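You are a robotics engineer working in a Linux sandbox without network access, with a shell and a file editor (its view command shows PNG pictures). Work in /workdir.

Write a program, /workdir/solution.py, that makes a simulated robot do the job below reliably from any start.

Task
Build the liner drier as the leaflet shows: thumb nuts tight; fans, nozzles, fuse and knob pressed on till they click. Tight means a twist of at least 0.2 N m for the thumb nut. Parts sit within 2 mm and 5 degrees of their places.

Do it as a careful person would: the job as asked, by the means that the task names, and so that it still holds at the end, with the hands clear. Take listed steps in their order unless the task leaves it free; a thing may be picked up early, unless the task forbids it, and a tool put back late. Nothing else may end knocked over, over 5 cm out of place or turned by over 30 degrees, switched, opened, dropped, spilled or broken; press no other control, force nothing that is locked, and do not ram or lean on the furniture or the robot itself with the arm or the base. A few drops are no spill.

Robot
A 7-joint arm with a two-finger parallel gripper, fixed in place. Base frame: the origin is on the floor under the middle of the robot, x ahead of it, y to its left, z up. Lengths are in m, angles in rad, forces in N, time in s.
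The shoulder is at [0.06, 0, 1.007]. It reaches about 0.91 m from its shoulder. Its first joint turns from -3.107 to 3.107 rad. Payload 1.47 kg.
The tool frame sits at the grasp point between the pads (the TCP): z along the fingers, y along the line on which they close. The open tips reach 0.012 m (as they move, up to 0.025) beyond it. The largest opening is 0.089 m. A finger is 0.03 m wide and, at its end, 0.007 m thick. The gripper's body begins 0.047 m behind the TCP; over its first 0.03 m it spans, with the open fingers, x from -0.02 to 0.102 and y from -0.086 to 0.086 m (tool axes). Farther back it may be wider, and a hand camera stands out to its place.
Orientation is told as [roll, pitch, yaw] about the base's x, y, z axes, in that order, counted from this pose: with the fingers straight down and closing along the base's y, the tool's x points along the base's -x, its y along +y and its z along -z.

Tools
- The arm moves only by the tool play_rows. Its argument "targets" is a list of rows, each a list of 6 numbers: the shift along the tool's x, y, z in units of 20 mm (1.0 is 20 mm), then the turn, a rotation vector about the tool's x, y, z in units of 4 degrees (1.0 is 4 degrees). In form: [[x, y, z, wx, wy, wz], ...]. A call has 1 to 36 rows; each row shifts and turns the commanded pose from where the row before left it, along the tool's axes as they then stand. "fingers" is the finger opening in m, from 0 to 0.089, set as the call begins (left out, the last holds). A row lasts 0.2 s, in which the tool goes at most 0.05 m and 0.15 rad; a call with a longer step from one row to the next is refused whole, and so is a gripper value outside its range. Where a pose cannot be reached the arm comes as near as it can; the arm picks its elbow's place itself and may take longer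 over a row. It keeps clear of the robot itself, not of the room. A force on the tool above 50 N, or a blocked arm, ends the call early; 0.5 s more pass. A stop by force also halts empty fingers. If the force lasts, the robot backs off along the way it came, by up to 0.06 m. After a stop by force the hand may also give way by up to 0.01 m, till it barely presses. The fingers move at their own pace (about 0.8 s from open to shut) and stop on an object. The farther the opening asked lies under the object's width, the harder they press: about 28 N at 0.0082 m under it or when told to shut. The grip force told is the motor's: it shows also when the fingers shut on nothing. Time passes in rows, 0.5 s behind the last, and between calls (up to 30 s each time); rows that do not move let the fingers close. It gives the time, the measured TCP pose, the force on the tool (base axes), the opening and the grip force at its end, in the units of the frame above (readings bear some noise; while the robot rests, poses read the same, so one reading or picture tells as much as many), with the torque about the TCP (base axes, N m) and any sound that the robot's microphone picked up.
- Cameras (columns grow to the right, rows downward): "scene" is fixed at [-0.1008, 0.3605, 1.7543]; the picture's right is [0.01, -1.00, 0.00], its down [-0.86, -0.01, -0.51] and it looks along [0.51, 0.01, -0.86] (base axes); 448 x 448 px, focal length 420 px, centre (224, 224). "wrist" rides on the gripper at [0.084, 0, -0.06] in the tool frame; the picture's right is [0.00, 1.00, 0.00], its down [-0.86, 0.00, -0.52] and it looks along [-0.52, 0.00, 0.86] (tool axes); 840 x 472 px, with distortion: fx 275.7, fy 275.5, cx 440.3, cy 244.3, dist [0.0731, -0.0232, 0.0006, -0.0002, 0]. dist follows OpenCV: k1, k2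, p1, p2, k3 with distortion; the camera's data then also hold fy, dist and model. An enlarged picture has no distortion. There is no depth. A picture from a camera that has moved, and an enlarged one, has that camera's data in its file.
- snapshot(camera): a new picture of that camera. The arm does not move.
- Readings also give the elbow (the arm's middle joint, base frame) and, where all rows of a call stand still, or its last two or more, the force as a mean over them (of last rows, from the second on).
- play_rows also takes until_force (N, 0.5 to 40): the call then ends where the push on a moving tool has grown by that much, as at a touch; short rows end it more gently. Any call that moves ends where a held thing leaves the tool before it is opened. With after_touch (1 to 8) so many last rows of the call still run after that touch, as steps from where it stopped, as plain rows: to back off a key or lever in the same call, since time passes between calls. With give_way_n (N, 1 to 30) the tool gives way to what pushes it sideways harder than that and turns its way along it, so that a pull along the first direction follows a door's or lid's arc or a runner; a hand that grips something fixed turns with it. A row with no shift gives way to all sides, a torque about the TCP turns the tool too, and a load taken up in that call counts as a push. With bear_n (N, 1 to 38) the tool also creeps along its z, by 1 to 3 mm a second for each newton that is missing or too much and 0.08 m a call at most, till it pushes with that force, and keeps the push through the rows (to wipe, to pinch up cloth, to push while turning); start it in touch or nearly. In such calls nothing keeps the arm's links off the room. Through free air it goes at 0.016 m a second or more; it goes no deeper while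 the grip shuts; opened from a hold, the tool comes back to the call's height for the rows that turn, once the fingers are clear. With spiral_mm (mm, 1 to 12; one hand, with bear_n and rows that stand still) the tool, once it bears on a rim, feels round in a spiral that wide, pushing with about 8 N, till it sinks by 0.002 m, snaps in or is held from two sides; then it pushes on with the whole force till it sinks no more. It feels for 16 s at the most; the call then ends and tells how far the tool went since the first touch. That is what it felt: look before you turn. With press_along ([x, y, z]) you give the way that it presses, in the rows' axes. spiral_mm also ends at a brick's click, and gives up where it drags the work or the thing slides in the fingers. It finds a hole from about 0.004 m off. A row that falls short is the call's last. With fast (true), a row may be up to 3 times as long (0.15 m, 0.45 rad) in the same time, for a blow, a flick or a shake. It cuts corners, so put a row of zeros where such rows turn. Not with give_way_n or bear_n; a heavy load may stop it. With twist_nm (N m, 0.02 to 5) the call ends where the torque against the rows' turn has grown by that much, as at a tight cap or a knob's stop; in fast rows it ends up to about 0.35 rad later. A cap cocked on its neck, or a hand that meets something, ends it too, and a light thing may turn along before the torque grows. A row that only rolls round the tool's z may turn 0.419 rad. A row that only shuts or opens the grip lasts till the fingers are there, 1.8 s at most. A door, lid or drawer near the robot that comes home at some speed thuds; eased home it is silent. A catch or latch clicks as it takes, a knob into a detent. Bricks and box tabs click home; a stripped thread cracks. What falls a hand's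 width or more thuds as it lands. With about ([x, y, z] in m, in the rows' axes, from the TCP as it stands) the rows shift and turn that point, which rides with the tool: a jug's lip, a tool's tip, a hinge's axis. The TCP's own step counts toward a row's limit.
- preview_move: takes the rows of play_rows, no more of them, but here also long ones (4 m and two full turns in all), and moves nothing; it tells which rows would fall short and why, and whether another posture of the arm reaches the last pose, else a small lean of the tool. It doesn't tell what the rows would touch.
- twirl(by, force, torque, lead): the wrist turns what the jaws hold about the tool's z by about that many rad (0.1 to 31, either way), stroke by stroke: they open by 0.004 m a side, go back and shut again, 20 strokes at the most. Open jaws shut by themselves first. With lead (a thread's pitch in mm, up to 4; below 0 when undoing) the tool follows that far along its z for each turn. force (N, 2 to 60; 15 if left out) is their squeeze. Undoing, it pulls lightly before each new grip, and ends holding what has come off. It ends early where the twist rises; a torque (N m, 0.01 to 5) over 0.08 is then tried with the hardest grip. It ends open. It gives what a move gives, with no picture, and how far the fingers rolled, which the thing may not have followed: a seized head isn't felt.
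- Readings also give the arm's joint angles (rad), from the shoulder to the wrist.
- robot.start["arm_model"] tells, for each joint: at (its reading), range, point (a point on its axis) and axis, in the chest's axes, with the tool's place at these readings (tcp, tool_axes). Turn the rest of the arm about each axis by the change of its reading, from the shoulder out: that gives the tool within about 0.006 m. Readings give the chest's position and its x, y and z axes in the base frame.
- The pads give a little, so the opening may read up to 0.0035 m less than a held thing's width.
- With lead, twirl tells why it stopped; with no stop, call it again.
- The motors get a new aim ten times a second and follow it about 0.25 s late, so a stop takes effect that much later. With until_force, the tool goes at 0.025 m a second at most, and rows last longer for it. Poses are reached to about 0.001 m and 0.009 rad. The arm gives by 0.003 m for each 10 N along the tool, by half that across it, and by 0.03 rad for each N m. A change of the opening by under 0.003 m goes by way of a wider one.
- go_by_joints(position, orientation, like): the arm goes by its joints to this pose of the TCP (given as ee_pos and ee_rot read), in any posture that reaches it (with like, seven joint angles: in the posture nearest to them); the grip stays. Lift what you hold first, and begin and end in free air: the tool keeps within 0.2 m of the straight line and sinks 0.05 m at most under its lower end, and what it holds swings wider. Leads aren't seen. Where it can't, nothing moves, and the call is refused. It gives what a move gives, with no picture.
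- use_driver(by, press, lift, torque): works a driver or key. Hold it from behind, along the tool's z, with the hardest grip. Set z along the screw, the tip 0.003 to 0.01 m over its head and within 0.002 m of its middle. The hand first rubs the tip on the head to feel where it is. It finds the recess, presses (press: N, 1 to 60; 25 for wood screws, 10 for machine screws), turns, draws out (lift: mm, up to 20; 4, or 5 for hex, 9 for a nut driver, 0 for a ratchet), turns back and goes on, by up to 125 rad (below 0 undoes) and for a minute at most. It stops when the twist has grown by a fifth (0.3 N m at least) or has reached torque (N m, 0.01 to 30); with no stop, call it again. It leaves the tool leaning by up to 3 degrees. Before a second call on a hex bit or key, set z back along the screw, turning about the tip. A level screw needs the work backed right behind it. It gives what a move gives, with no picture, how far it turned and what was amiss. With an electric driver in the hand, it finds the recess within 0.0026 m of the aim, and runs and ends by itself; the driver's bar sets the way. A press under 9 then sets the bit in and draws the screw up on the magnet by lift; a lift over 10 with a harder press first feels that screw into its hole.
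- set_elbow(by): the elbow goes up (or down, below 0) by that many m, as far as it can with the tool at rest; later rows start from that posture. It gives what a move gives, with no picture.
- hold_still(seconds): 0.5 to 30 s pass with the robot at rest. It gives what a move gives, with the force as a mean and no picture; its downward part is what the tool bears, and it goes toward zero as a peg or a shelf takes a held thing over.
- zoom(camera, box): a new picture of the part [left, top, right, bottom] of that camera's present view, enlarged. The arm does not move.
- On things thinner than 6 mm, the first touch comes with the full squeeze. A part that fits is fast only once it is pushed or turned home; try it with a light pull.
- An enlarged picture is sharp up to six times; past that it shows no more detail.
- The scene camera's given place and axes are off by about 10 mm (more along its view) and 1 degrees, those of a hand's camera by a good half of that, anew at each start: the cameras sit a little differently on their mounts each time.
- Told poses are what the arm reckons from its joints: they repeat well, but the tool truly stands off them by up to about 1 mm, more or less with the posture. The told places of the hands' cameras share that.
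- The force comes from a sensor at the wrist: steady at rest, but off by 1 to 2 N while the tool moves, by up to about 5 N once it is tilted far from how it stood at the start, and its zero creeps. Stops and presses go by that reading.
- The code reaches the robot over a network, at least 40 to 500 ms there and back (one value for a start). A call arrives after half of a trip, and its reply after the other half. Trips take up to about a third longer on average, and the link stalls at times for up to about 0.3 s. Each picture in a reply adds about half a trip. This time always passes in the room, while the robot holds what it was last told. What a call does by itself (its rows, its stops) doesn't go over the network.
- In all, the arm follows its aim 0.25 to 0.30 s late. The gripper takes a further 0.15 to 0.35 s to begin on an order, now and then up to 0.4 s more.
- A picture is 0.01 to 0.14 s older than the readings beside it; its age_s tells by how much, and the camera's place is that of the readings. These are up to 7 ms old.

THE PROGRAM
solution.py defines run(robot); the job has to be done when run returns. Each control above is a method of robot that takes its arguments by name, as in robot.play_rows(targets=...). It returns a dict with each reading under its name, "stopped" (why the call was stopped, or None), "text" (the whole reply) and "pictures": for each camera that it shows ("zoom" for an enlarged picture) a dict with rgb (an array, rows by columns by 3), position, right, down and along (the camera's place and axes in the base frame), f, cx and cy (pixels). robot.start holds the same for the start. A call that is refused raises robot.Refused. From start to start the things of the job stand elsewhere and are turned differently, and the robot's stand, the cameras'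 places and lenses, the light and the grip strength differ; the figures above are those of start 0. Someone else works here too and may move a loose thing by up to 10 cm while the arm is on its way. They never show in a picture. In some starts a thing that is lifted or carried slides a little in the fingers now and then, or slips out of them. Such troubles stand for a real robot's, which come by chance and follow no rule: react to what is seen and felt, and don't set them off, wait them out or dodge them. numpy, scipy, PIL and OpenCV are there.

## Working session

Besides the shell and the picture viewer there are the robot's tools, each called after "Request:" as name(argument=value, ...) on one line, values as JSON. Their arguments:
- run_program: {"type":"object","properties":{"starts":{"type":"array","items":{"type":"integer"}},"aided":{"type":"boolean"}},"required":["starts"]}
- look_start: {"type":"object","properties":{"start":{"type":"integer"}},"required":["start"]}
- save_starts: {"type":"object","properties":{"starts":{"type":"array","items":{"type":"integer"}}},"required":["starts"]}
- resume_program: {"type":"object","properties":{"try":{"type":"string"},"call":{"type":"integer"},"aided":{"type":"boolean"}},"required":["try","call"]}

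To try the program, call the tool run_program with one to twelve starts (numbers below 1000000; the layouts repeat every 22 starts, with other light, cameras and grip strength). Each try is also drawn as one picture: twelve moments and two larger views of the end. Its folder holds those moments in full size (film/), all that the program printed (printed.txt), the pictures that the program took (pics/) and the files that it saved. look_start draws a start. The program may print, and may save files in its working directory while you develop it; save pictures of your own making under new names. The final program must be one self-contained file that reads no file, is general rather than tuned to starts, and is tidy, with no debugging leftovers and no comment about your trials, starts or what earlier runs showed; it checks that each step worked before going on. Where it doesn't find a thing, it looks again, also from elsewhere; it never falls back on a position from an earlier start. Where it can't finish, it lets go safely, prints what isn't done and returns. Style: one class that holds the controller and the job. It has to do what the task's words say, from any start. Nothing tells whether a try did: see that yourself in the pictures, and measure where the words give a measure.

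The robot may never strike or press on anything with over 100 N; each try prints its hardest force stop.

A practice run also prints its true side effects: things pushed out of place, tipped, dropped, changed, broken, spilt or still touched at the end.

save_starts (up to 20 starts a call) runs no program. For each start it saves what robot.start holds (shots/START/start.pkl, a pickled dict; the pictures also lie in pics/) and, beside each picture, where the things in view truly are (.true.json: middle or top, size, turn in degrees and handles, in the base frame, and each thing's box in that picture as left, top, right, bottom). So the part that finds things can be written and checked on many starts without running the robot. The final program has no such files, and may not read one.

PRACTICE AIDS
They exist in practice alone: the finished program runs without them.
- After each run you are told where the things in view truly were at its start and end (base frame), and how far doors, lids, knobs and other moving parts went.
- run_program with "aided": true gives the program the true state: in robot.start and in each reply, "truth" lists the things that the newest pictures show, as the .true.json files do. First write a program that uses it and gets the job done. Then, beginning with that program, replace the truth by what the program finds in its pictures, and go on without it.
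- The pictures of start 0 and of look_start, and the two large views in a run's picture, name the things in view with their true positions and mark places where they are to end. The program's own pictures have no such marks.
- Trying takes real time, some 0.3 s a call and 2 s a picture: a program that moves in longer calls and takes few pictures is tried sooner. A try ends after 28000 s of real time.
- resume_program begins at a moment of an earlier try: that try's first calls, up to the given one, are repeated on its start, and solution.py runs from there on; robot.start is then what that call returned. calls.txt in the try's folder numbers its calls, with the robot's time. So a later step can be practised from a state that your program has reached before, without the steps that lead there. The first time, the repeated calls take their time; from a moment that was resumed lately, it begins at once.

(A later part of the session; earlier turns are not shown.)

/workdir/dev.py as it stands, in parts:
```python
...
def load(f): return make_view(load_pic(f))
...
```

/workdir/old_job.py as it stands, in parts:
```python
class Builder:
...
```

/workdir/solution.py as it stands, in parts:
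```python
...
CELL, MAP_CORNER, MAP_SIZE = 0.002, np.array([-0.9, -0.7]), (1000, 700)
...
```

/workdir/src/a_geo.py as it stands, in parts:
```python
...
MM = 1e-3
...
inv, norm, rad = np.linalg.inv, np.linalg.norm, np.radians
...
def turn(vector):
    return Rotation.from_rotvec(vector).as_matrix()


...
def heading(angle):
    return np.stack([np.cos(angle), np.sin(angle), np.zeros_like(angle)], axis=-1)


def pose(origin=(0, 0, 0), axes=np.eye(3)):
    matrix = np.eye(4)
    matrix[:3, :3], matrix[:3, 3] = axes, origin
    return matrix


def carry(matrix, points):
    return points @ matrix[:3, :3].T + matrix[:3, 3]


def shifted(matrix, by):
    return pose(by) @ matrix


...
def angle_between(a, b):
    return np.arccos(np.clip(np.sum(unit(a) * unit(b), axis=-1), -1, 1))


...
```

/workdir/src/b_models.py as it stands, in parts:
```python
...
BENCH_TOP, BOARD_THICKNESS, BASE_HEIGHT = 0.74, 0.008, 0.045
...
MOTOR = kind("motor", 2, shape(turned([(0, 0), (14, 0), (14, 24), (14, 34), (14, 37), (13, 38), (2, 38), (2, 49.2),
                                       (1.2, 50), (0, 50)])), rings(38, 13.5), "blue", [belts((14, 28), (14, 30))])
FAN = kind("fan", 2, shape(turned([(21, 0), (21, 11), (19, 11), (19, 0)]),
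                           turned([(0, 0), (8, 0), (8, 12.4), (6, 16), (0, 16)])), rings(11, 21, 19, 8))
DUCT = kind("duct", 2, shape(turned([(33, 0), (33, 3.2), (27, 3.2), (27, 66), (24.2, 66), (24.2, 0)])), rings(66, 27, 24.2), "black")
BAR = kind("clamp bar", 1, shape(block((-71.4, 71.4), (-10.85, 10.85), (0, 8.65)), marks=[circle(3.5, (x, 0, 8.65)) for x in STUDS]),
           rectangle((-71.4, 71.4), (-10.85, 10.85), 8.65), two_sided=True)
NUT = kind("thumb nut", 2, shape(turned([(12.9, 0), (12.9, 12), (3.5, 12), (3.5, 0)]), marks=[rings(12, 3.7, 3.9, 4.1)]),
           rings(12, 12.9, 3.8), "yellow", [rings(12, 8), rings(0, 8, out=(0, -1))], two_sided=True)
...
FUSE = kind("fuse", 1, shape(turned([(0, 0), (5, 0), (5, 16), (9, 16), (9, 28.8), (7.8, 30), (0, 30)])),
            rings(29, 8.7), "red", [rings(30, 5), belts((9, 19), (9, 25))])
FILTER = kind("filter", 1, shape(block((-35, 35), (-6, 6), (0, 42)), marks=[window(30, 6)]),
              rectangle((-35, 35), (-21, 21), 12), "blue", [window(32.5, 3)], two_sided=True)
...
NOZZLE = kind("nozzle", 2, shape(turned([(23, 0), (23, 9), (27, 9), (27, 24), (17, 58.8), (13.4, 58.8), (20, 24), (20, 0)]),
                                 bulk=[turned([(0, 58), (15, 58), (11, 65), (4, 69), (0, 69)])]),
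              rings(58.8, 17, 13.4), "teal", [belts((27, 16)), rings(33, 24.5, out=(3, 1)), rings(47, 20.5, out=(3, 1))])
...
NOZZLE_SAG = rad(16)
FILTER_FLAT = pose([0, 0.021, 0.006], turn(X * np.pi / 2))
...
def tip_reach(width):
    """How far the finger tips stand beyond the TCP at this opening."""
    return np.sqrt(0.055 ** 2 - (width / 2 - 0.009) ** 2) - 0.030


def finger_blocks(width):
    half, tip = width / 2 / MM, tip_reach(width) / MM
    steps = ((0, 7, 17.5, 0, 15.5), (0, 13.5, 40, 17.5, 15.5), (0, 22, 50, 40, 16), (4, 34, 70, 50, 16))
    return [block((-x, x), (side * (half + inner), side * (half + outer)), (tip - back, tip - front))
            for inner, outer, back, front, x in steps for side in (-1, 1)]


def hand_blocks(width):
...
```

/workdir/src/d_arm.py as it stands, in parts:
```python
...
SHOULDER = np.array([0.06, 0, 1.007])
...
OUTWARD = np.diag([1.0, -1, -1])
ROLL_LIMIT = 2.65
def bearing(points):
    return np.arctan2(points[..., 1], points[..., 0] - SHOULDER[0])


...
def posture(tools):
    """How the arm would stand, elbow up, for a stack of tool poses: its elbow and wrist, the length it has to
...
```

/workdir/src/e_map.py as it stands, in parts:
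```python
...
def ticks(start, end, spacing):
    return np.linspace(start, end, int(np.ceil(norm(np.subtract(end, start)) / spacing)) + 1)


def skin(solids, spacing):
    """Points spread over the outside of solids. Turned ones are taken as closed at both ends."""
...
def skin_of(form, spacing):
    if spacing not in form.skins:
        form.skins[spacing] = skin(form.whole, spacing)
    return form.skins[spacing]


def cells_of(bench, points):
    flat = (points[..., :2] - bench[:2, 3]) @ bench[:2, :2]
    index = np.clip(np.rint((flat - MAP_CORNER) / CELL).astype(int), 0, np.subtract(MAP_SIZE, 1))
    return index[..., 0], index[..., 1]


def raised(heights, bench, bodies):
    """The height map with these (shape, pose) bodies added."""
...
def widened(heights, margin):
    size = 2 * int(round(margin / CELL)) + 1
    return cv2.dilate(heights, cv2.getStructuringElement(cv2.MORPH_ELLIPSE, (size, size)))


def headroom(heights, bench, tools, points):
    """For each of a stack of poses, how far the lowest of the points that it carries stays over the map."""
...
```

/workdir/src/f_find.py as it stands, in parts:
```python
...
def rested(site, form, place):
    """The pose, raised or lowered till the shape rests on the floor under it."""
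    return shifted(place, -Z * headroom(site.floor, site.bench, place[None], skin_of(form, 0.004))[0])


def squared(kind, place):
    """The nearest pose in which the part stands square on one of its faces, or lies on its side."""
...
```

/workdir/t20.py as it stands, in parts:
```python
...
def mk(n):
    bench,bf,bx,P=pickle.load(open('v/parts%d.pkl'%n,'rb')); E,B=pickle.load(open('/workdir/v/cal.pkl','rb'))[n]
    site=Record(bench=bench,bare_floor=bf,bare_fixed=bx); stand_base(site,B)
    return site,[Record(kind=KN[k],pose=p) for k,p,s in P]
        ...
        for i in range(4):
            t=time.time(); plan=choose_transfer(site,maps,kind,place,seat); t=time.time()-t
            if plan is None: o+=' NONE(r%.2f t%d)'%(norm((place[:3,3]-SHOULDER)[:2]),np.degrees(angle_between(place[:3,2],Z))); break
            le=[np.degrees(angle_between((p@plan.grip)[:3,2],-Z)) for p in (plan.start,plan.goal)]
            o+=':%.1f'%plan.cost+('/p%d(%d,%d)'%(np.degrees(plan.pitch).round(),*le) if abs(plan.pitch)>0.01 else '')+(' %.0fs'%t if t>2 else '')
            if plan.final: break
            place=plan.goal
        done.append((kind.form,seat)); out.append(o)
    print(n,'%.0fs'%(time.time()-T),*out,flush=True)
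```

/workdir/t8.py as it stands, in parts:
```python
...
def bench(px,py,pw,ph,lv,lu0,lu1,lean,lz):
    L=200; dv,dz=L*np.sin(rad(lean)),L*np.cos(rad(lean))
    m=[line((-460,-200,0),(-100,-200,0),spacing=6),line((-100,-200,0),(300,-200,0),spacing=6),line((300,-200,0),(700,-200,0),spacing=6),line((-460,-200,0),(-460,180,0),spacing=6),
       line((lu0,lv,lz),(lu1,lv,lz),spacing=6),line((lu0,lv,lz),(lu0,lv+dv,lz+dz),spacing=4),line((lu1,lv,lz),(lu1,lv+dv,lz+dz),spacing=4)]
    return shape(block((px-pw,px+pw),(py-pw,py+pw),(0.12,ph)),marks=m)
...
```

View /workdir/v/a.png

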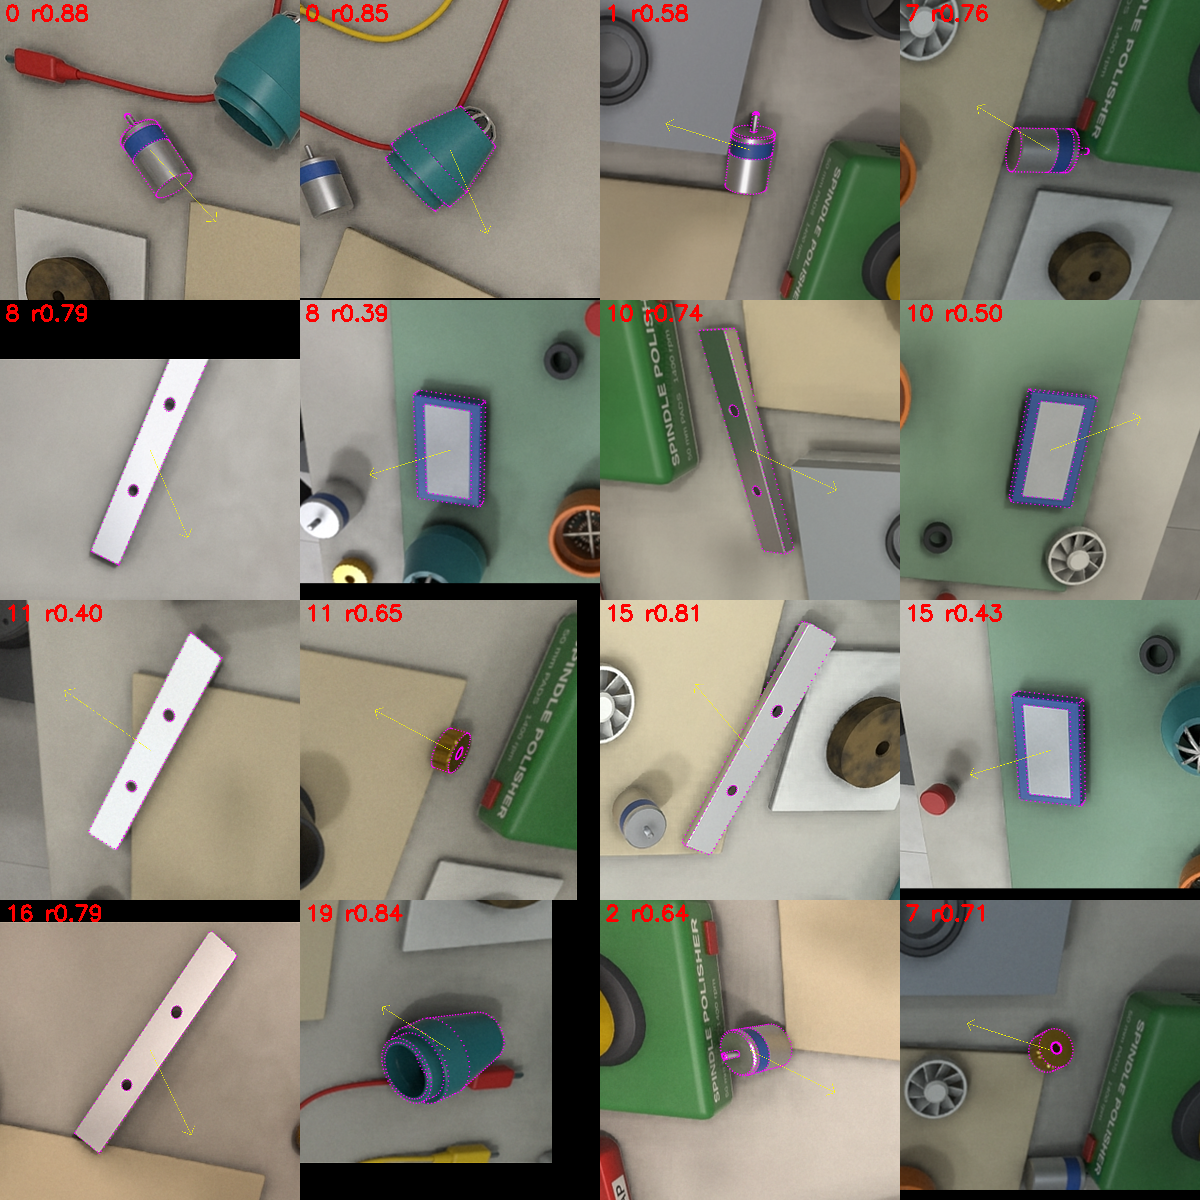

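```bash
cd /workdir && cat > src/g_plan.py <<'E'
# ---------------------------------------------------------------- planning grips and paths

def band(width, low, high, half_length=0.0, frame=np.eye(4)):
    """Two faces (mm) that the fingers may close on along the frame's y; on a round part they are mere lines."""
    xs = ticks(-half_length, half_length, 3)
    face = np.array([(x, width / 2, z) for x in xs for z in np.arange(low + 0.25, high, 0.5)])
    across = np.arange(0, max(half_length - 10, 16), 3 if half_length < 20 else 8)
    tips = np.array([(x, 0, z) for x in np.r_[-across[:0:-1], across] for z in np.arange(low - 1.5, high + 6, 1.5 if high - low < 16 else 3)])
    return Record(width=width * MM, faces=carry(frame, np.array([face, face * [1, -1, 1]]) * MM), tips=carry(frame, tips * MM),
                  axes=frame[:3, :3], share=0.5 / min(len(xs), 8), enough=min(high - low, 18))


BANDS = {"motor": [band(28, 0, 37)], "fan": [band(42, 0, 11)], "duct": [band(54, 24, 66)], "clamp bar": [band(21.7, 0, 8.65, 71)],
         "thumb nut": [band(26, 0, 12)], "knob": [band(26, 0, 12)], "fuse": [band(18, 16, 29)],
         "heater barrel": [band(54, 9, 36)], "nozzle": [band(54, 9, 24)],
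         "filter": [band(12, 24, 42, 35), band(70, 12, 42, 4.5, pose(axes=turn(Z * np.pi / 2))), band(42, 0, 12, 35, inv(FILTER_FLAT))]}
FINGER_GAP, HOVER, CAMERA = 0.0045, 0.05, np.array([0.084, 0, -0.06])


@lru_cache(maxsize=None)
def hand_points(width, opening):
    """Points on the finger tips, on the rest of the fingers and on the hand, as they shut from opening to width."""
    opened = finger_blocks(opening)
    return skin(opened[:2] + finger_blocks(width)[:2], 0.006), skin(opened[2:], 0.008), skin(hand_blocks(opening), 0.014)


def grips(kind, faces, axes):
    """The sound ways to close on a band with the tool's axes so: tool poses in the part's frame, their costs and
    the opening that they need."""
    across, along, depth = np.moveaxis((faces.faces - faces.tips[:, None, None]) @ axes * [1, 1, -1] / MM, -1, 0)
    touch = np.clip(depth / 3, 0, 1) * np.clip((15 - np.abs(across)) / 3, 0, 1) * (depth < 32) + 1e-9
    extent = touch.sum(axis=2).min(axis=1) * faces.share
    aside, middle = (np.average(value, axis=2, weights=touch).mean(axis=1) for value in (across, along))
    origins = faces.tips + np.outer(middle * MM, axes[:, 1]) - axes[:, 2] * tip_reach(faces.width)
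    costs = 2 * (1 - np.minimum(extent / faces.enough, 1)) ** 2 + 0.3 * (aside / 15) ** 2 + 20 * np.abs(faces.tips[:, 0]) * (kind.form.high[0] > 0.034)
    origins, costs = origins[extent > 3], costs[extent > 3]
    points = (skin_of(kind.form, 0.005) - origins[:, None]) @ axes
    between = (np.abs(points[..., 0]) < 0.018) & (points[..., 2] < tip_reach(faces.width) + 0.002)
    needed = 2 * (np.abs(points[..., 1]) * between).max(axis=1)
    opening = round(max(np.median(needed) if len(needed) else 0, faces.width) + 2 * FINGER_GAP, 3)
    sound = (needed < opening - FINGER_GAP) & (opening < 0.089)
    for solid in hand_blocks(faces.width):
        sound &= ~np.all((points > solid.low - 0.007) & (points < solid.high + 0.007), axis=2).any(axis=1)
    return np.array([pose(origin, axes) for origin in origins[sound]]), costs[sound], opening


def alike(kind, place):
    """All the poses in which the part would lie just the same."""
    if kind.round:
        place = place @ pose(axes=turn(Z * np.arctan2(place[2, 1], place[2, 0])))
    spins = [pose(axes=turn(Z * angle)) for angle in rad(np.arange(0, 360, 10 if kind.round else 180))]
    flips = [np.eye(4), pose(Z * kind.form.high[2], OUTWARD)][:1 + kind.two_sided]
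    return np.array([place @ flip @ spin for flip in flips for spin in spins])


def obstacles(site, bodies):
    """The height map of the site with these bodies on it, bare and widened by four margins."""
    heights = raised(site.fixed, site.bench, bodies)
    snug, near = widened(heights, 0.002), widened(heights, 0.006)
    roomy = widened(near, 0.008)
    return Record(bench=site.bench, bare=heights, snug=snug, near=near, roomy=roomy, wide=widened(widened(roomy, 0.016), 0.016))


def lean_cost(fingers):
    lean = angle_between(fingers, -Z)
    return np.where(lean < rad(66), 0.5 * lean + lean ** 2, np.inf)


def arm_strain(maps, tools):
    """How awkward each of the tool poses is for the arm; infinite where it can't be taken."""
    arm = posture(tools)
    links = np.stack([arm.elbow + (arm.wrist - arm.elbow) * share for share in (0, 0.3, 0.6, 0.8, 1)], axis=1)
    able = (links[..., 2] - maps.wide[cells_of(maps.bench, links)]).min(axis=1) > 0.06
    able &= (arm.spare > 0.004) & (arm.span > 0.25) & (arm.roll < ROLL_LIMIT) & (arm.twist < 1.3) & (arm.bend > 0.15)
    able &= norm(tools[:, :2, 3] - SHOULDER[:2], axis=1) > 0.2
    cost = 0.02 * arm.roll ** 2 + 0.3 * arm.twist ** 2 + np.maximum(0.5 - arm.bend, 0) + 15 * np.maximum(0.03 - arm.spare, 0)
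    return np.where(able, cost, np.inf)


def strain(maps, tools, width, opening):
    """What it costs to bring the hand to each of the tool poses and take it away again; infinite where it can't be done."""
    tips, fingers, hand = hand_points(width, opening)
    sight = ticks(CAMERA - Z * HOVER, Z * 0.015, 0.008)[:-3]

    def over(heights, points, least, penalty=np.inf, back=0.0):
        return lambda stack: np.where(headroom(heights, maps.bench, stack, points - Z * back) > least, 0, penalty)

    cost = lean_cost(tools[:, :3, 2])
    for test in (over(maps.snug, tips, 0.0013), lambda stack: arm_strain(maps, stack), over(maps.near, hand, 0.005),
                 over(maps.snug, fingers, 0.003), over(maps.snug, tips, 0.0013, back=0.02), over(maps.near, hand, 0.005, back=HOVER),
                 lambda stack: 0.3 * (arm_strain(maps, pose(Z * HOVER) @ stack) + arm_strain(maps, stack @ pose(-Z * HOVER))),
                 over(maps.near, tips, 0.0013, 0.3), over(maps.near, fingers, 0.003, 0.3), over(maps.roomy, hand, 0.012, 0.4),
                 over(maps.bare, sight, 0, 0.4)):
        left = np.isfinite(cost)
        if left.any():
            cost[left] += test(tools[left])
    return cost


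def best_transfer(maps, kind, place, goals, loose=False):
    """The cheapest way to take a part from its place to one of the goals, or None. A loose grip may close on the
    part askew, and leaves it lying less exactly."""
    starts, options, best = alike(kind, place), [], Record(cost=np.inf)
    skews = product((0, -12, 12, -24, 24), (0,) if kind.round else (0, -15, 15, -30, 30)) if loose else [(0, 0)]
    for faces, (tip, twist), pitch in product(BANDS[kind.name], skews, rad(np.arange(-180, 180, 10 if loose else 5))):
        axes = faces.axes @ turn(Z * rad(twist)) @ turn(X * rad(tip)) @ turn(Y * pitch) @ OUTWARD
        leans = lean_cost(starts[:, :3, :3] @ axes[:, 2]).min(), goal_costs(goals, axes[:, 2]).min()
        options.append((sum(leans) + (abs(tip) + abs(twist)) / 20, (abs(tip) + abs(twist)) / 20, faces, axes))
    for least, skew_cost, faces, axes in sorted(options, key=lambda option: option[0]):
        if least >= best.cost:
            break
        poses, costs, opening = grips(kind, faces, axes)
        if len(poses):
            picks = strain(maps, (starts[:, None] @ poses).reshape(-1, 4, 4), faces.width, opening).reshape(len(starts), -1)
            costs = costs + skew_cost + picks.min(axis=0)
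            for i in np.argsort(costs)[:12]:
                if costs[i] < best.cost:
                    cost, goal = best_goal(maps, goals, poses[i], faces.width)
                    if costs[i] + cost < best.cost:
                        best = Record(cost=costs[i] + cost, grip=poses[i], width=faces.width, opening=opening,
                                      start=starts[picks[:, i].argmin()], goal=goal, final=goals.final, axes=axes, skew=skew_cost)
    return best if np.isfinite(best.cost) else None


def goal_costs(goals, fingers):
    """What each goal costs by itself and by the lean of the fingers, which are given in the part's frame."""
    fingers = goals.poses[:, :3, :3] @ fingers
    lean = angle_between(fingers, -Z)
    return goals.costs + lean_cost(fingers) + np.where(lean <= goals.steepest + 1e-4, 2 * lean * goals.final, np.inf)


def best_goal(maps, goals, grip, width):
    """The cost and pose of the best goal for a part that is held with this grip."""
    costs = goal_costs(goals, grip[:3, 2])
    left = np.isfinite(costs)
    if left.any():
        tools = goals.poses[left] @ grip
        costs[left] += strain(maps, tools, width, round(width + 2 * FINGER_GAP, 3)) - lean_cost(tools[:, :3, 2])
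    return costs.min(), goals.poses[costs.argmin()]


def free_spots(site, maps, count):
    """Points on level stretches of the bench with room round them, well within the arm's reach."""
    x, y = np.meshgrid(*[corner + np.arange(size) * CELL for corner, size in zip(MAP_CORNER, MAP_SIZE)], indexing="ij")
    points = carry(site.bench, np.dstack([x, y, site.bare_floor - site.bench[2, 3]]))
    level = widened(site.bare_floor, 0.036) + widened(-site.bare_floor, 0.036) < 0.001
    room = ndimage.distance_transform_edt((maps.bare < site.bare_floor + 0.002) & (site.bare_floor > BENCH_TOP - 0.01)) * CELL
    radius = norm(points[..., :2] - SHOULDER[:2], axis=-1)
    score = np.where(level & (y < 0.15) & (room > 0.04), np.minimum(room, 0.11), -1) - 0.4 * np.maximum(np.abs(radius - 0.5) - 0.1, 0)
    spots = []
    while len(spots) < count and score.max() > 0:
        spots.append(points[np.unravel_index(score.argmax(), score.shape)])
        score[norm(points - spots[-1], axis=-1) < 0.08] = -1
    return spots


def spot_goals(site, maps, kind, attitudes):
    """Goals at the free spots, for a part that is put down in one of these (axes, cost) attitudes at any yaw."""
    poses, costs = [], []
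    for spot, (axes, cost), yaw in product(free_spots(site, maps, 3), attitudes, rad(np.arange(0, 360, 15))):
        axes = turn(Z * (yaw + bearing(spot))) @ axes
        place = pose(spot - axes @ kind.form.middle, axes)
        points = carry(place, skin_of(kind.form, 0.008))
        if np.all(maps.near[cells_of(site.bench, points)] < spot[2] + 0.001):
            poses.append(shifted(place, Z * (spot[2] - points[:, 2].min())))
            costs.append(cost)
    return Record(poses=np.reshape(poses + [pose(Z * 9)], (-1, 4, 4)), costs=np.array(costs + [np.inf]), steepest=np.pi, final=False)
E
cat > t22.py <<'E'
from t20 import *
site,parts=mk(3); maps=obstacles(site,[])
sp=free_spots(site,maps,3); print([norm((s-SHOULDER)[:2]).round(2) for s in sp])
for kind,ax in ((MOTOR,turn(Y*np.pi/2)),(NOZZLE,turn(Y*(np.pi/2+NOZZLE_SAG))),(FILTER,turn(Z*np.pi/2)@FILTER_FLAT[:3,:3]),(FAN,turn(Y*np.pi/2)),(FUSE,turn(Y*np.pi/2)),(NUT,turn(Y*np.pi/2))):
  up=spot_goals(site,maps,kind,[(np.eye(3),0)])
  for spot in sp[:2]:
    o=[]; t=time.time()
    for yaw in range(0,181,20):
        axes=turn(Z*(rad(yaw)+bearing(spot)))@ax
        p=rested(site,kind.form,pose(spot-axes@kind.form.middle,axes))
        plan=best_transfer(maps,kind,p,up)
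        o.append('%d:'%yaw+('%.1f(%d,%d)'%(plan.cost,*[np.degrees(angle_between((q@plan.grip)[:3,2],-Z)).round() for q in (plan.start,plan.goal)]) if plan else '-'))
    print(kind.name,*o,'%.0fs'%(time.time()-t),flush=True)
E
OMP_NUM_THREADS=1 python3 t22.py
```

```text
[np.float64(0.53), np.float64(0.6), np.float64(0.6)]
motor 0:2.7(30,60) 20:2.7(30,60) 40:2.6(35,55) 60:2.6(50,40) 80:2.7(50,40) 100:2.9(50,40) 120:3.1(30,60) 140:3.5(25,65) 160:4.0(27,65) 180:- 6s
motor 0:- 20:- 40:3.1(31,60) 60:2.7(35,55) 80:2.7(50,40) 100:2.8(50,40) 120:3.1(30,60) 140:3.3(25,65) 160:3.8(31,60) 180:4.3(27,65) 5s
nozzle 0:- 20:4.2(42,65) 40:3.9(41,65) 60:3.9(41,65) 80:3.7(66,40) 100:3.9(66,40) 120:5.3(46,60) 140:4.9(45,65) 160:- 180:- 3s
nozzle 0:- 20:- 40:4.4(45,65) 60:- 80:3.8(66,40) 100:3.9(66,40) 120:4.8(41,65) 140:5.9(42,65) 160:- 180:- 3s
filter 0:3.8(25,65) 20:3.8(25,65) 40:3.8(25,65) 60:3.8(25,65) 80:3.9(55,35) 100:3.9(55,35) 120:3.8(25,65) 140:3.8(25,65) 160:3.8(25,65) 180:3.8(25,65) 4s
filter 0:- 20:4.7(25,65) 40:3.9(25,65) 60:3.8(25,65) 80:3.9(25,65) 100:3.9(25,65) 120:3.8(25,65) 140:3.9(25,65) 160:4.7(25,65) 180:- 4s
fan 0:- 20:- 40:- 60:- 80:- 100:- 120:- 140:- 160:- 180:- 4s
fan 0:- 20:- 40:- 60:- 80:- 100:- 120:- 140:- 160:- 180:- 4s
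fuse 0:3.4(25,65) 20:3.4(25,65) 40:3.0(40,50) 60:2.9(40,50) 80:3.0(60,30) 100:3.2(60,30) 120:3.6(35,55) 140:4.0(25,65) 160:- 180:- 3s
fuse 0:- 20:- 40:3.5(25,65) 60:3.3(35,55) 80:3.1(55,35) 100:3.2(60,30) 120:3.6(25,65) 140:3.8(25,65) 160:4.3(25,65) 180:- 3s
thumb nut 0:- 20:- 40:- 60:- 80:- 100:- 120:- 140:- 160:- 180:- 4s
thumb nut 0:- 20:- 40:- 60:- 80:- 100:- 120:- 140:- 160:- 180:- 3s
```

```bash
cd /workdir && cat >> src/g_plan.py <<'E'


def stages(site, maps, kind, place, seat):
    """The sets of goals for a part, the best first, each with whether a loose grip will do: its seat; upright at a
    free spot; the same, though let go aslant; on its side across the arm's line; and as it lies now."""
    yield Record(poses=alike(kind, seat), costs=0.0, steepest=0 if kind is NUT else rad(25), final=True), False
    spots = free_spots(site, maps, 3)
    yield spot_goals(site, maps, kind, spots, [np.eye(3)]), False
    slants = [turn(axis * rad(angle)) for axis in (X, Y) for angle in (-30, -15, 15, 30) if kind.form.high[2] < 0.02]
    yield spot_goals(site, maps, kind, spots, [np.eye(3)] + slants), True
    if kind is not BAR:
        side = turn(X * np.pi / 2)
        sides = [squared(kind, pose(axes=side @ turn(Z * spin)))[:3, :3] for spin in rad(np.arange(0, 360, 10 if kind.round else 180))]
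        yield spot_goals(site, maps, kind, spots, sides), True
    if place[2, 2] < -0.7:
        yield spot_goals(site, maps, kind, spots, [OUTWARD]), True
E
python3 - <<'E'
s=open('/workdir/src/g_plan.py').read()
a=s.index('def spot_goals'); b=s.index('def stages')
s=s[:a]+'''def spot_goals(site, maps, kind, spots, attitudes):
    """Goals at these spots, for a part that is put down in one of the attitudes at any yaw. A part on its side is
    best left with its axis across the arm's line, and one that is to stand is best not let go aslant."""
    poses, costs = [pose(Z * 9)], [np.inf]
    for attitude in attitudes:
        points = (skin_of(kind.form, 0.008) - kind.form.middle) @ attitude.T
        lying = abs(attitude[2, 2]) < 0.7
        for spot, yaw in product(spots, rad(np.arange(0, 360, 15))):
            spin, outward = turn(Z * (yaw + bearing(spot))), heading(bearing(spot))
            if np.all(maps.near[cells_of(site.bench, points @ spin.T + spot)] < spot[2] + 0.001):
                axes = spin @ attitude
                poses.append(pose(spot - Z * points[:, 2].min() - axes @ kind.form.middle, axes))
                costs.append(2 * (axes[:, 2] @ outward) ** 2 if lying else 3 * norm(axes[:2, 2]))
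    return Record(poses=np.array(poses), costs=np.array(costs), steepest=np.pi, final=False)


'''+s[b:]
open('/workdir/src/g_plan.py','w').write(s)
s=open('/workdir/t20.py').read()
s=s.replace("plan=choose_transfer(site,maps,kind,place,seat);","st,plan=next(((j,p) for j,(g,l) in enumerate(stages(site,maps,kind,place,seat)) for p in [best_transfer(maps,kind,place,g,l)] if p),(0,None));")
s=s.replace("o+=':%.1f'%plan.cost+('/p%d(%d,%d)'%(np.degrees(plan.pitch).round(),*le) if abs(plan.pitch)>0.01 else '')","o+=':'+('S%d='%st if st else '')+'%.1f'%plan.cost+('(%d,%d)'%tuple(np.round(le)) if max(le)>7 else '')+('k%.1f'%plan.skew if plan.skew else '')")
s=s.replace("place=plan.goal","place=rested(site,kind.form,squared(kind,plan.goal))")
s=s.replace("out.append(o)","out+=[o]*(len(o)>8)")
open('/workdir/t20.py','w').write(s)
E
export OMP_NUM_THREADS=1; (python3 t20.py 0 1 2 3 4 5 6 > v/o1.txt 2>&1 & python3 t20.py 7 8 10 11 15 16 19 > v/o2.txt 2>&1; wait); cat v/o1.txt v/o2.txt
```

```text
0 54s mot:S1=0.0 5s:S1=0.0 6s:S1=0.0 6s:S1=0.0 4s mot:S3=3.3(40,40) 6s:S1=2.9(30,60):S1=0.0 4s:S1=0.0 5s fan:0.2(13,0) duc:0.6(10,10) thu:S1=0.3:S1=0.1:S1=0.1:S1=0.1 thu:S1=0.1:S1=0.1:S1=0.1:S1=0.1 fil:S1=3.9(25,65):0.1 noz:0.4(16,0) noz:S3=2.4(39,4) 4s:S1=5.4(42,65):0.1
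1 58s mot:S1=0.1 6s:S1=0.0 7s:S1=0.0 6s:S1=0.0 7s mot:S3=0.2 5s:S1=3.1(55,35):S1=0.0 6s:S1=0.0 6s thu:S1=0.7(10,15):S1=0.1:S1=0.1:S1=0.1 thu:S1=0.1:S1=0.1:S1=0.1:S1=0.1 kno:1.9(11,20) fil:S1=4.6(25,65):0.1
2 42s mot:S1=0.0 6s:S1=0.0 8s:S1=0.0 6s:S1=0.0 6s mot:2.8(12,10) thu:S1=0.1:S1=0.1:S1=0.1:S1=0.1 thu:S1=0.7:S1=0.1:S1=0.1:S1=0.1 kno:1.5(29,0) fil:S1=3.8(25,65):0.0
3 43s mot:S1=0.7(15,15) 2s:S1=0.0 5s:S1=0.0 4s:S1=0.0 4s mot:S1=0.0 6s:S1=0.0 4s:S1=0.0 4s:S1=0.0 4s thu:S1=0.6:S1=0.1:S1=0.1:S1=0.1 thu:S1=0.1:S1=0.1:S1=0.1:S1=0.1 fil:S1=4.3(25,65):0.1 noz:2.1(5,15)
4 42s mot:S1=0.0 5s:S1=0.0 4s:S1=0.0 4s:S1=0.0 4s mot:S1=0.3(10,10) 2s:S1=0.0 3s:S1=0.0 4s:S1=0.0 4s fan:0.9(10,10) thu:S1=0.3:S1=0.1:S1=0.1:S1=0.1 thu:S1=0.1:S1=0.1:S1=0.1:S1=0.1 fil:S1=3.8(25,65):0.0 noz:2.5(4,20)
5 49s mot:S1=0.0 3s:S1=0.0 5s:S1=0.0 4s:S1=0.0 4s mot:S1=0.6(15,15) 3s:S1=0.0 4s:S1=0.0 4s:S1=0.0 6s fan:S1=2.3(23,35):0.2 duc:0.3 2s thu:S1=0.4:S1=0.1:S1=0.1:S1=0.1 thu:S1=0.1:S1=0.1:S1=0.1:S1=0.1 fil:S1=3.8(25,65):0.1
6 46s mot:S1=0.0 4s:S1=0.0 5s:S1=0.0 4s:S1=0.0 5s mot:S1=0.0 4s:S1=0.0 4s:S1=0.0 4s:S1=0.0 4s thu:S1=0.2:S1=0.1:S1=0.1:S1=0.1 thu:S1=1.0(15,15):S1=0.1:S1=0.1:S1=0.1 fil:S1=3.7(25,65):0.0 hea:1.1(2,15)
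7 48s mot:S1=0.1 4s:S1=0.0 6s:S1=0.0 5s:S1=0.0 5s mot:S3=1.2(20,22) 4s:S1=2.9(30,60):S1=0.0 4s:S1=0.0 4s thu:S1=3.2(22,55):S1=0.1:S1=0.1:S1=0.1 thu:S1=2.6(13,50):S1=0.1:S1=0.1:S1=0.1 fil:S1=4.4(25,65):0.1 noz:3.2(15,15) noz:2.2(15,15)
8 66s mot:S1=0.0 4s:S1=0.0 4s:S1=0.0 4s:S1=0.0 7s mot:S1=0.2 3s:S1=0.0 6s:S1=0.0 7s:S1=0.0 7s cla NONE(r0.79 t0) thu:S1=1.3(12,15):S1=0.1:S1=0.1:S1=0.1 thu:S1=0.2:S1=0.1:S1=0.1:S1=0.1 fil:S3=0.1 6s:S1=3.8(60,30):0.1 noz:2.7(20,20)
10 75s mot:S1=0.1 6s:S1=0.0 7s:S1=0.0 6s:S1=0.0 8s mot:S1=0.2 4s:S1=0.0 6s:S1=0.0 6s:S1=0.0 5s duc:1.0(15,15) cla NONE(r0.73 t22) thu:S1=0.2:S1=0.1:S1=0.1:S1=0.1 thu:S1=0.4:S1=0.1:S1=0.1:S1=0.1 fil:S3=0.1 5s:S1=3.8(60,30):0.0 noz:S1=3.4(40,55):0.1
11 51s mot:S1=0.0 5s:S1=0.0 6s:S1=0.0 3s:S1=0.0 3s mot:S1=0.0 4s:S1=0.0 4s:S1=0.0 4s:S1=0.0 5s thu:S2=2.7(9,35) 3s:S1=0.1:S1=0.1:S1=0.1 thu:S1=1.4(15,15):S1=0.1:S1=0.1:S1=0.1 fil:S1=4.6(25,65):0.0 noz:1.6(15,5)
15 73s mot:S1=0.0 3s:S1=0.0 4s:S1=0.0 5s:S1=0.0 5s mot:S1=0.8(20,20) 3s:S1=0.0 8s:S1=0.0 6s:S1=0.0 6s fan:0.2(13,0) duc:0.3 2s duc:0.7(10,10) cla NONE(r0.81 t0) thu:S1=0.1:S1=0.1:S1=0.1:S1=0.1 thu:S1=0.1:S1=0.1:S1=0.1:S1=0.1 fil:S3=0.1 6s:S1=4.3(25,65):0.1 noz:S1=2.7(40,40):0.1
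16 45s mot:S1=0.0 3s:S1=0.0 4s:S1=0.0 4s:S1=0.0 4s mot:S1=0.3(10,10):S1=0.0 4s:S1=0.0 4s:S1=0.0 4s cla:S2=3.0(19,7)k0.8 6s:0.5 thu:S1=1.2(15,15):S1=0.1:S1=0.1:S1=0.1 thu:S1=0.1:S1=0.1:S1=0.1:S1=0.1 fil:S1=3.8(25,65):0.0 hea:0.5(13,5) noz:S1=2.4(34,45):0.1
19 44s mot:S1=0.0 4s:S1=0.0 4s:S1=0.0 4s:S1=0.0 4s mot:S1=0.0 3s:S1=0.0 4s:S1=0.0 4s:S1=0.0 4s thu:S1=0.2:S1=0.1:S1=0.1:S1=0.1 thu:S1=0.6(10,10):S1=0.1:S1=0.1:S1=0.1 fil:S1=3.8(25,65):0.0 hea:0.5(8,5) hea:0.3(17,0) noz:S3=1.2(31,14) 4s:S1=4.9(41,65):0.1
```

```bash
cd /workdir && python3 - <<'E'
s=open('src/g_plan.py').read()
a=s.index('def best_transfer'); b=s.index('def free_spots')
s=s[:a]+'''def goal_costs(goals, fingers):
    """What each goal costs by itself and by the lean of the fingers, which are given in the part's frame."""
    fingers = goals.poses[:, :3, :3] @ fingers
    lean = angle_between(fingers, -Z)
    return goals.costs + lean_cost(fingers) + np.where(lean <= goals.steepest, 2 * lean * goals.final, np.inf)


def best_goals(maps, goals, poses, width):
    """The cost and pose of the best goal for each of these grips, which all have the same axes."""
    costs = goal_costs(goals, poses[0, :3, 2])
    order = np.argsort(costs)[:max(min(np.isfinite(costs).sum(), 150), 1)]
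    tools = (goals.poses[order, None] @ poses).reshape(-1, 4, 4)
    table = costs[order, None] + strain(maps, tools, width, round(width + 2 * FINGER_GAP, 3)).reshape(len(order), -1)
    return table.min(axis=0), goals.poses[order[table.argmin(axis=0)]]


def best_transfer(maps, kind, place, goals, loose):
    """The cheapest way to take a part from its place to one of the goals, or None. A loose grip may close on the
    part askew, and leaves it lying less exactly."""
    starts, options, best = alike(kind, place), [], Record(cost=np.inf)
    skews = product((0, -12, 12, -24, 24), (0,) if kind.round else (0, -15, 15, -30, 30)) if loose else [(0, 0)]
    for faces, (tip, twist), pitch in product(BANDS[kind.name], skews, rad(np.arange(-180, 180, 10 if loose else 5))):
        axes = faces.axes @ turn(Z * rad(twist)) @ turn(X * rad(tip)) @ turn(Y * pitch) @ OUTWARD
        start_costs = lean_cost(starts[:, :3, :3] @ axes[:, 2]) + (abs(tip) + abs(twist)) / 20
        options.append((start_costs, goal_costs(goals, axes[:, 2]).min(), faces, axes))
    for start_costs, least, faces, axes in sorted(options, key=lambda option: option[0].min() + option[1]):
        able = start_costs + least < best.cost
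        poses, costs, opening = grips(kind, faces, axes) if able.any() else ([], None, None)
        if len(poses):
            picks = strain(maps, (starts[able, None] @ poses).reshape(-1, 4, 4), faces.width, opening).reshape(able.sum(), -1)
            picks += start_costs[able, None] + costs
            order = np.argsort(picks.min(axis=0))
            for batch in np.array_split(order, len(order) // 12 + 1):
                if picks[:, batch[0]].min() + least < best.cost:
                    totals, ends = best_goals(maps, goals, poses[batch], faces.width)
                    totals += picks[:, batch].min(axis=0)
                    i = totals.argmin()
                    if totals[i] < best.cost:
                        best = Record(cost=totals[i], grip=poses[batch[i]], width=faces.width, opening=opening, goal=ends[i],
                                      start=starts[able][picks[:, batch[i]].argmin()], final=goals.final, loose=loose)
    return best if np.isfinite(best.cost) else None


'''+s[b:]
s=s.replace("    cost = lean_cost(tools[:, :3, 2])\n","    cost = np.zeros(len(tools))\n")
s=s.replace("steepest=0 if kind is NUT else rad(25)","steepest=rad(2 if kind is NUT else 22)")
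s=s.replace('''    """What it costs to bring the hand to each of the tool poses and take it away again; infinite where it can't be done."""''','''    """How hard it is to bring the hand to each of the tool poses and take it away again; infinite where it can't be done."""''')
open('src/g_plan.py','w').write(s)
s=open('t20.py').read()
s=s.replace("+('k%.1f'%plan.skew if plan.skew else '')","")
open('t20.py','w').write(s)
E
export OMP_NUM_THREADS=1; (python3 t20.py 0 1 2 3 4 5 6 > v/o1.txt 2>&1 & python3 t20.py 7 8 10 11 15 16 19 > v/o2.txt 2>&1; wait); cat v/o1.txt v/o2.txt
```

```text
0 18s mot:S3=3.3(40,40) 4s:S1=2.9(30,60):0.8 fan:0.2(13,0) duc:0.6(10,10) fil:S1=3.9(25,65):0.1 noz:0.4(16,0) noz:S3=2.4(39,4) 3s:S1=5.4(42,65):0.1
1 10s mot:S3=0.2 2s:S1=3.1(55,35):0.8 thu:S1=0.5(5,10):0.2 kno:1.9(11,20) fil:S1=4.6(25,65):0.1
2 7s mot:2.8(12,10) thu:S1=0.7:0.1 kno:1.5(29,0) fil:S1=3.8(25,65):0.0
3 6s mot:2.5(15,15) fil:S1=4.3(25,65):0.1 noz:1.6(13,20)
4 7s fan:0.9(10,10) fil:S1=3.8(25,65):0.0 noz:2.5(4,20)
5 8s mot:2.3(15,15) fan:S1=2.3(23,35):0.2 fil:S1=3.8(25,65):0.1
6 8s thu:S1=1.0(15,15):0.1 fil:S1=3.7(25,65):0.0 hea:1.1(2,15)
7 14s mot:S3=1.2(20,22) 2s:S1=2.9(30,60):0.8 thu:S1=3.2(22,55):0.2 thu:S1=2.6(13,50):0.1 fil:S1=4.4(25,65):0.1 noz:1.9(15,15) noz:1.7(15,15)
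8 19s cla NONE(r0.79 t0) thu:S1=1.3(12,15):0.1 fil:S3=0.1 5s:S1=3.8(60,30):0.1 noz:2.4(20,20)
10 20s duc:1.0(15,15) cla NONE(r0.73 t22) thu:0.5(9,0) fil:S3=0.1 4s:S1=3.8(60,30):0.0 noz:S1=3.4(40,55):0.1
11 10s thu:S2=2.7(9,35):0.1 thu:S1=1.4(15,15):0.1 fil:S1=4.6(25,65):0.0 noz:1.1(12,10)
15 19s mot:2.6(15,15) fan:0.2(13,0) duc:0.7(10,10) cla NONE(r0.81 t0) fil:S3=0.1 4s:S1=4.3(25,65):0.1 noz:S1=2.7(40,40):0.1
16 13s cla:S2=3.0(19,7) 4s:0.5 thu:S1=1.2(15,15):0.1 fil:S1=3.8(25,65):0.0 hea:0.5(13,5) noz:S1=2.4(34,45):0.1
19 11s thu:S1=0.6(10,10):0.1 fil:S1=3.8(25,65):0.0 hea:0.5(8,5) hea:0.3(17,0) noz:S3=1.2(31,14) 2s:S1=4.7(41,65):0.1
```

```bash
cd /workdir && cat > t23.py <<'E'
from t20 import *
for n in (8,10,15):
    site,parts=mk(n); part=[p for p in parts if p.kind is BAR][0]; kind=BAR
    maps=obstacles(site,[(p.kind.form,p.pose) for p in parts if p.kind not in (BAR,MOTOR,FAN,DUCT)] if 0 else [(p.kind.form,p.pose) for p in parts if p.kind.name not in ('clamp bar','motor','fan','duct')])
    print(n,'ends r',[norm((carry(part.pose,X*x)-SHOULDER)[:2]).round(3) for x in (-.07,.07)],'z',[carry(part.pose,np.array([x,y,0]))[2].round(4) for x in (-.07,.07) for y in (-.01,.01)],'off radial',np.degrees(angle_between(part.pose[:3,0],heading(bearing(part.pose[:3,3])))).round())
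    faces=BANDS[kind.name][0]; starts=alike(kind,part.pose); res=[]
    for tip,twist,pitch in product((0,-12,12,-24,24),(0,-15,15,-30,30,-45,45),range(-60,61,10)):
        axes=faces.axes@turn(Z*rad(twist))@turn(X*rad(tip))@turn(Y*rad(pitch))@OUTWARD
        poses,costs,opening=grips(kind,faces,axes)
        if not len(poses): res.append((tip,twist,pitch,-9,0,0,0)); continue
        T=(starts[:2,None]@poses).reshape(-1,4,4); tips,fing,hand=hand_points(faces.width,opening)
        h=headroom(maps.snug,maps.bench,T,tips); a=posture(T); ok=np.isfinite(arm_strain(maps,T))
        h2=headroom(maps.snug,maps.bench,T,fing); h3=headroom(maps.near,maps.bench,T,hand)
        if ok.any(): i=np.argmax(np.where(ok,h,-1)); res.append((tip,twist,pitch,round(h[i]*1000,1),round(h2[i]*1000),round(h3[i]*1000),opening,np.isfinite(strain(maps,T,faces.width,opening)).sum()))
    print(sum(r[3]==-9 for r in res),len(res)); print(*[[float(x) for x in r] for r in sorted(res,key=lambda r:-r[3])[:8]],sep='\n')
E
OMP_NUM_THREADS=1 python3 t23.py
```

```text
8 ends r [np.float64(0.837), np.float64(0.753)] z [np.float64(0.74), np.float64(0.74), np.float64(0.74), np.float64(0.74)] off radial 127.0
28 231
[0.0, 45.0, -20.0, 0.699999988079071, 26.0, 66.0, 0.079, 0.0]
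[0.0, 30.0, -10.0, 0.30000001192092896, 21.0, 70.0, 0.055, 0.0]
[0.0, 30.0, 10.0, 0.30000001192092896, 21.0, 47.0, 0.055, 0.0]
[0.0, 45.0, -10.0, 0.30000001192092896, 26.0, 63.0, 0.077, 0.0]
[0.0, 0.0, -20.0, -0.800000011920929, 16.0, 57.0, 0.031, 0.0]
[0.0, 0.0, 20.0, -0.800000011920929, 16.0, 15.0, 0.031, 0.0]
[0.0, 15.0, -20.0, -0.800000011920929, 17.0, 65.0, 0.042, 0.0]
[0.0, 15.0, 20.0, -0.800000011920929, 17.0, 27.0, 0.042, 0.0]
10 ends r [np.float64(0.771), np.float64(0.701)] z [np.float64(0.7403), np.float64(0.748), np.float64(0.7409), np.float64(0.7487)] off radial 120.0
28 198
[-24.0, 0.0, 0.0, 3.0, -24.0, 29.0, 0.033, 0.0]
[24.0, 0.0, 0.0, 3.0, -24.0, 29.0, 0.033, 0.0]
[12.0, 45.0, -20.0, 1.7999999523162842, 9.0, -44.0, 0.076, 0.0]
[-24.0, -15.0, -10.0, 1.600000023841858, -25.0, 27.0, 0.042, 0.0]
[-24.0, 15.0, 10.0, 1.600000023841858, -25.0, 22.0, 0.042, 0.0]
[24.0, -15.0, 10.0, 1.600000023841858, -25.0, 27.0, 0.042, 0.0]
[24.0, 15.0, -10.0, 1.600000023841858, -25.0, 27.0, 0.042, 0.0]
[-24.0, -15.0, 0.0, 1.399999976158142, -25.0, 26.0, 0.041, 0.0]
15 ends r [np.float64(0.839), np.float64(0.792)] z [np.float64(0.748), np.float64(0.748), np.float64(0.748), np.float64(0.748)] off radial 110.0
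28 142
[0.0, 45.0, -40.0, -0.8999999761581421, -15.0, 12.0, 0.074, 0.0]
[0.0, 45.0, 40.0, -0.8999999761581421, -15.0, -5.0, 0.074, 0.0]
[0.0, 30.0, -30.0, -1.7000000476837158, -3.0, 19.0, 0.056, 0.0]
[0.0, 30.0, 30.0, -1.7000000476837158, -3.0, 14.0, 0.056, 0.0]
[0.0, 45.0, -30.0, -1.7000000476837158, -5.0, 19.0, 0.078, 0.0]
[0.0, 45.0, 30.0, -1.7000000476837158, -5.0, 14.0, 0.078, 0.0]
[0.0, 30.0, -40.0, -2.4000000953674316, -14.0, -4.0, 0.054, 0.0]
[0.0, 30.0, 40.0, -2.4000000953674316, -14.0, -7.0, 0.054, 0.0]
```

```bash
cd /workdir && cat build.sh; cat runs/011_start3/calls.txt | head -8 | cut -c1-220; python3 - <<'E'
import pickle
s=pickle.load(open('/workdir/shots/9/start.pkl','rb'))
print(s.keys()); print(s['text'][:900])
E
```

```text
#!/bin/bash
cd /workdir; cat src/*.py > solution.py; python3 -m py_compile solution.py && wc -l solution.py
1 1.3 s go_by_joints
2 3.4 s play_rows
3 3.5 s zoom
4 5.2 s play_rows
5 5.3 s zoom
6 6.9 s play_rows
7 7.1 s zoom
8 8.7 s play_rows
dict_keys(['stopped', 'text', 'time_s', 'ee_pos', 'ee_rot', 'wrist_force', 'wrist_torque', 'grip_width', 'grasp_force', 'joint angles', 'elbow', 'chest position', 'chest axes', 'pictures', 'arm_model'])
time_s: 0.0
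ee_pos: [0.132, 0.4189, 1.0743]
ee_rot: [0.002, -0.002, 0.0]
wrist_force: [0.0, 0.0, 0.0]
wrist_torque: [0.0, 0.0, 0.0]
grip_width: 0.0887
grasp_force: 0.1
joint angles: [1.391, -0.185, 0.009, 1.932, 0.0, 1.393, -1.744]
elbow: [0.0591, -0.002, 1.305]
chest position: [-0.0001, -0.0001, 1.0071]
chest axes: [[1.0, 0.0, 0.0], [0.0, 1.0, 0.0], [0.0, 0.0, 1.0]]
```

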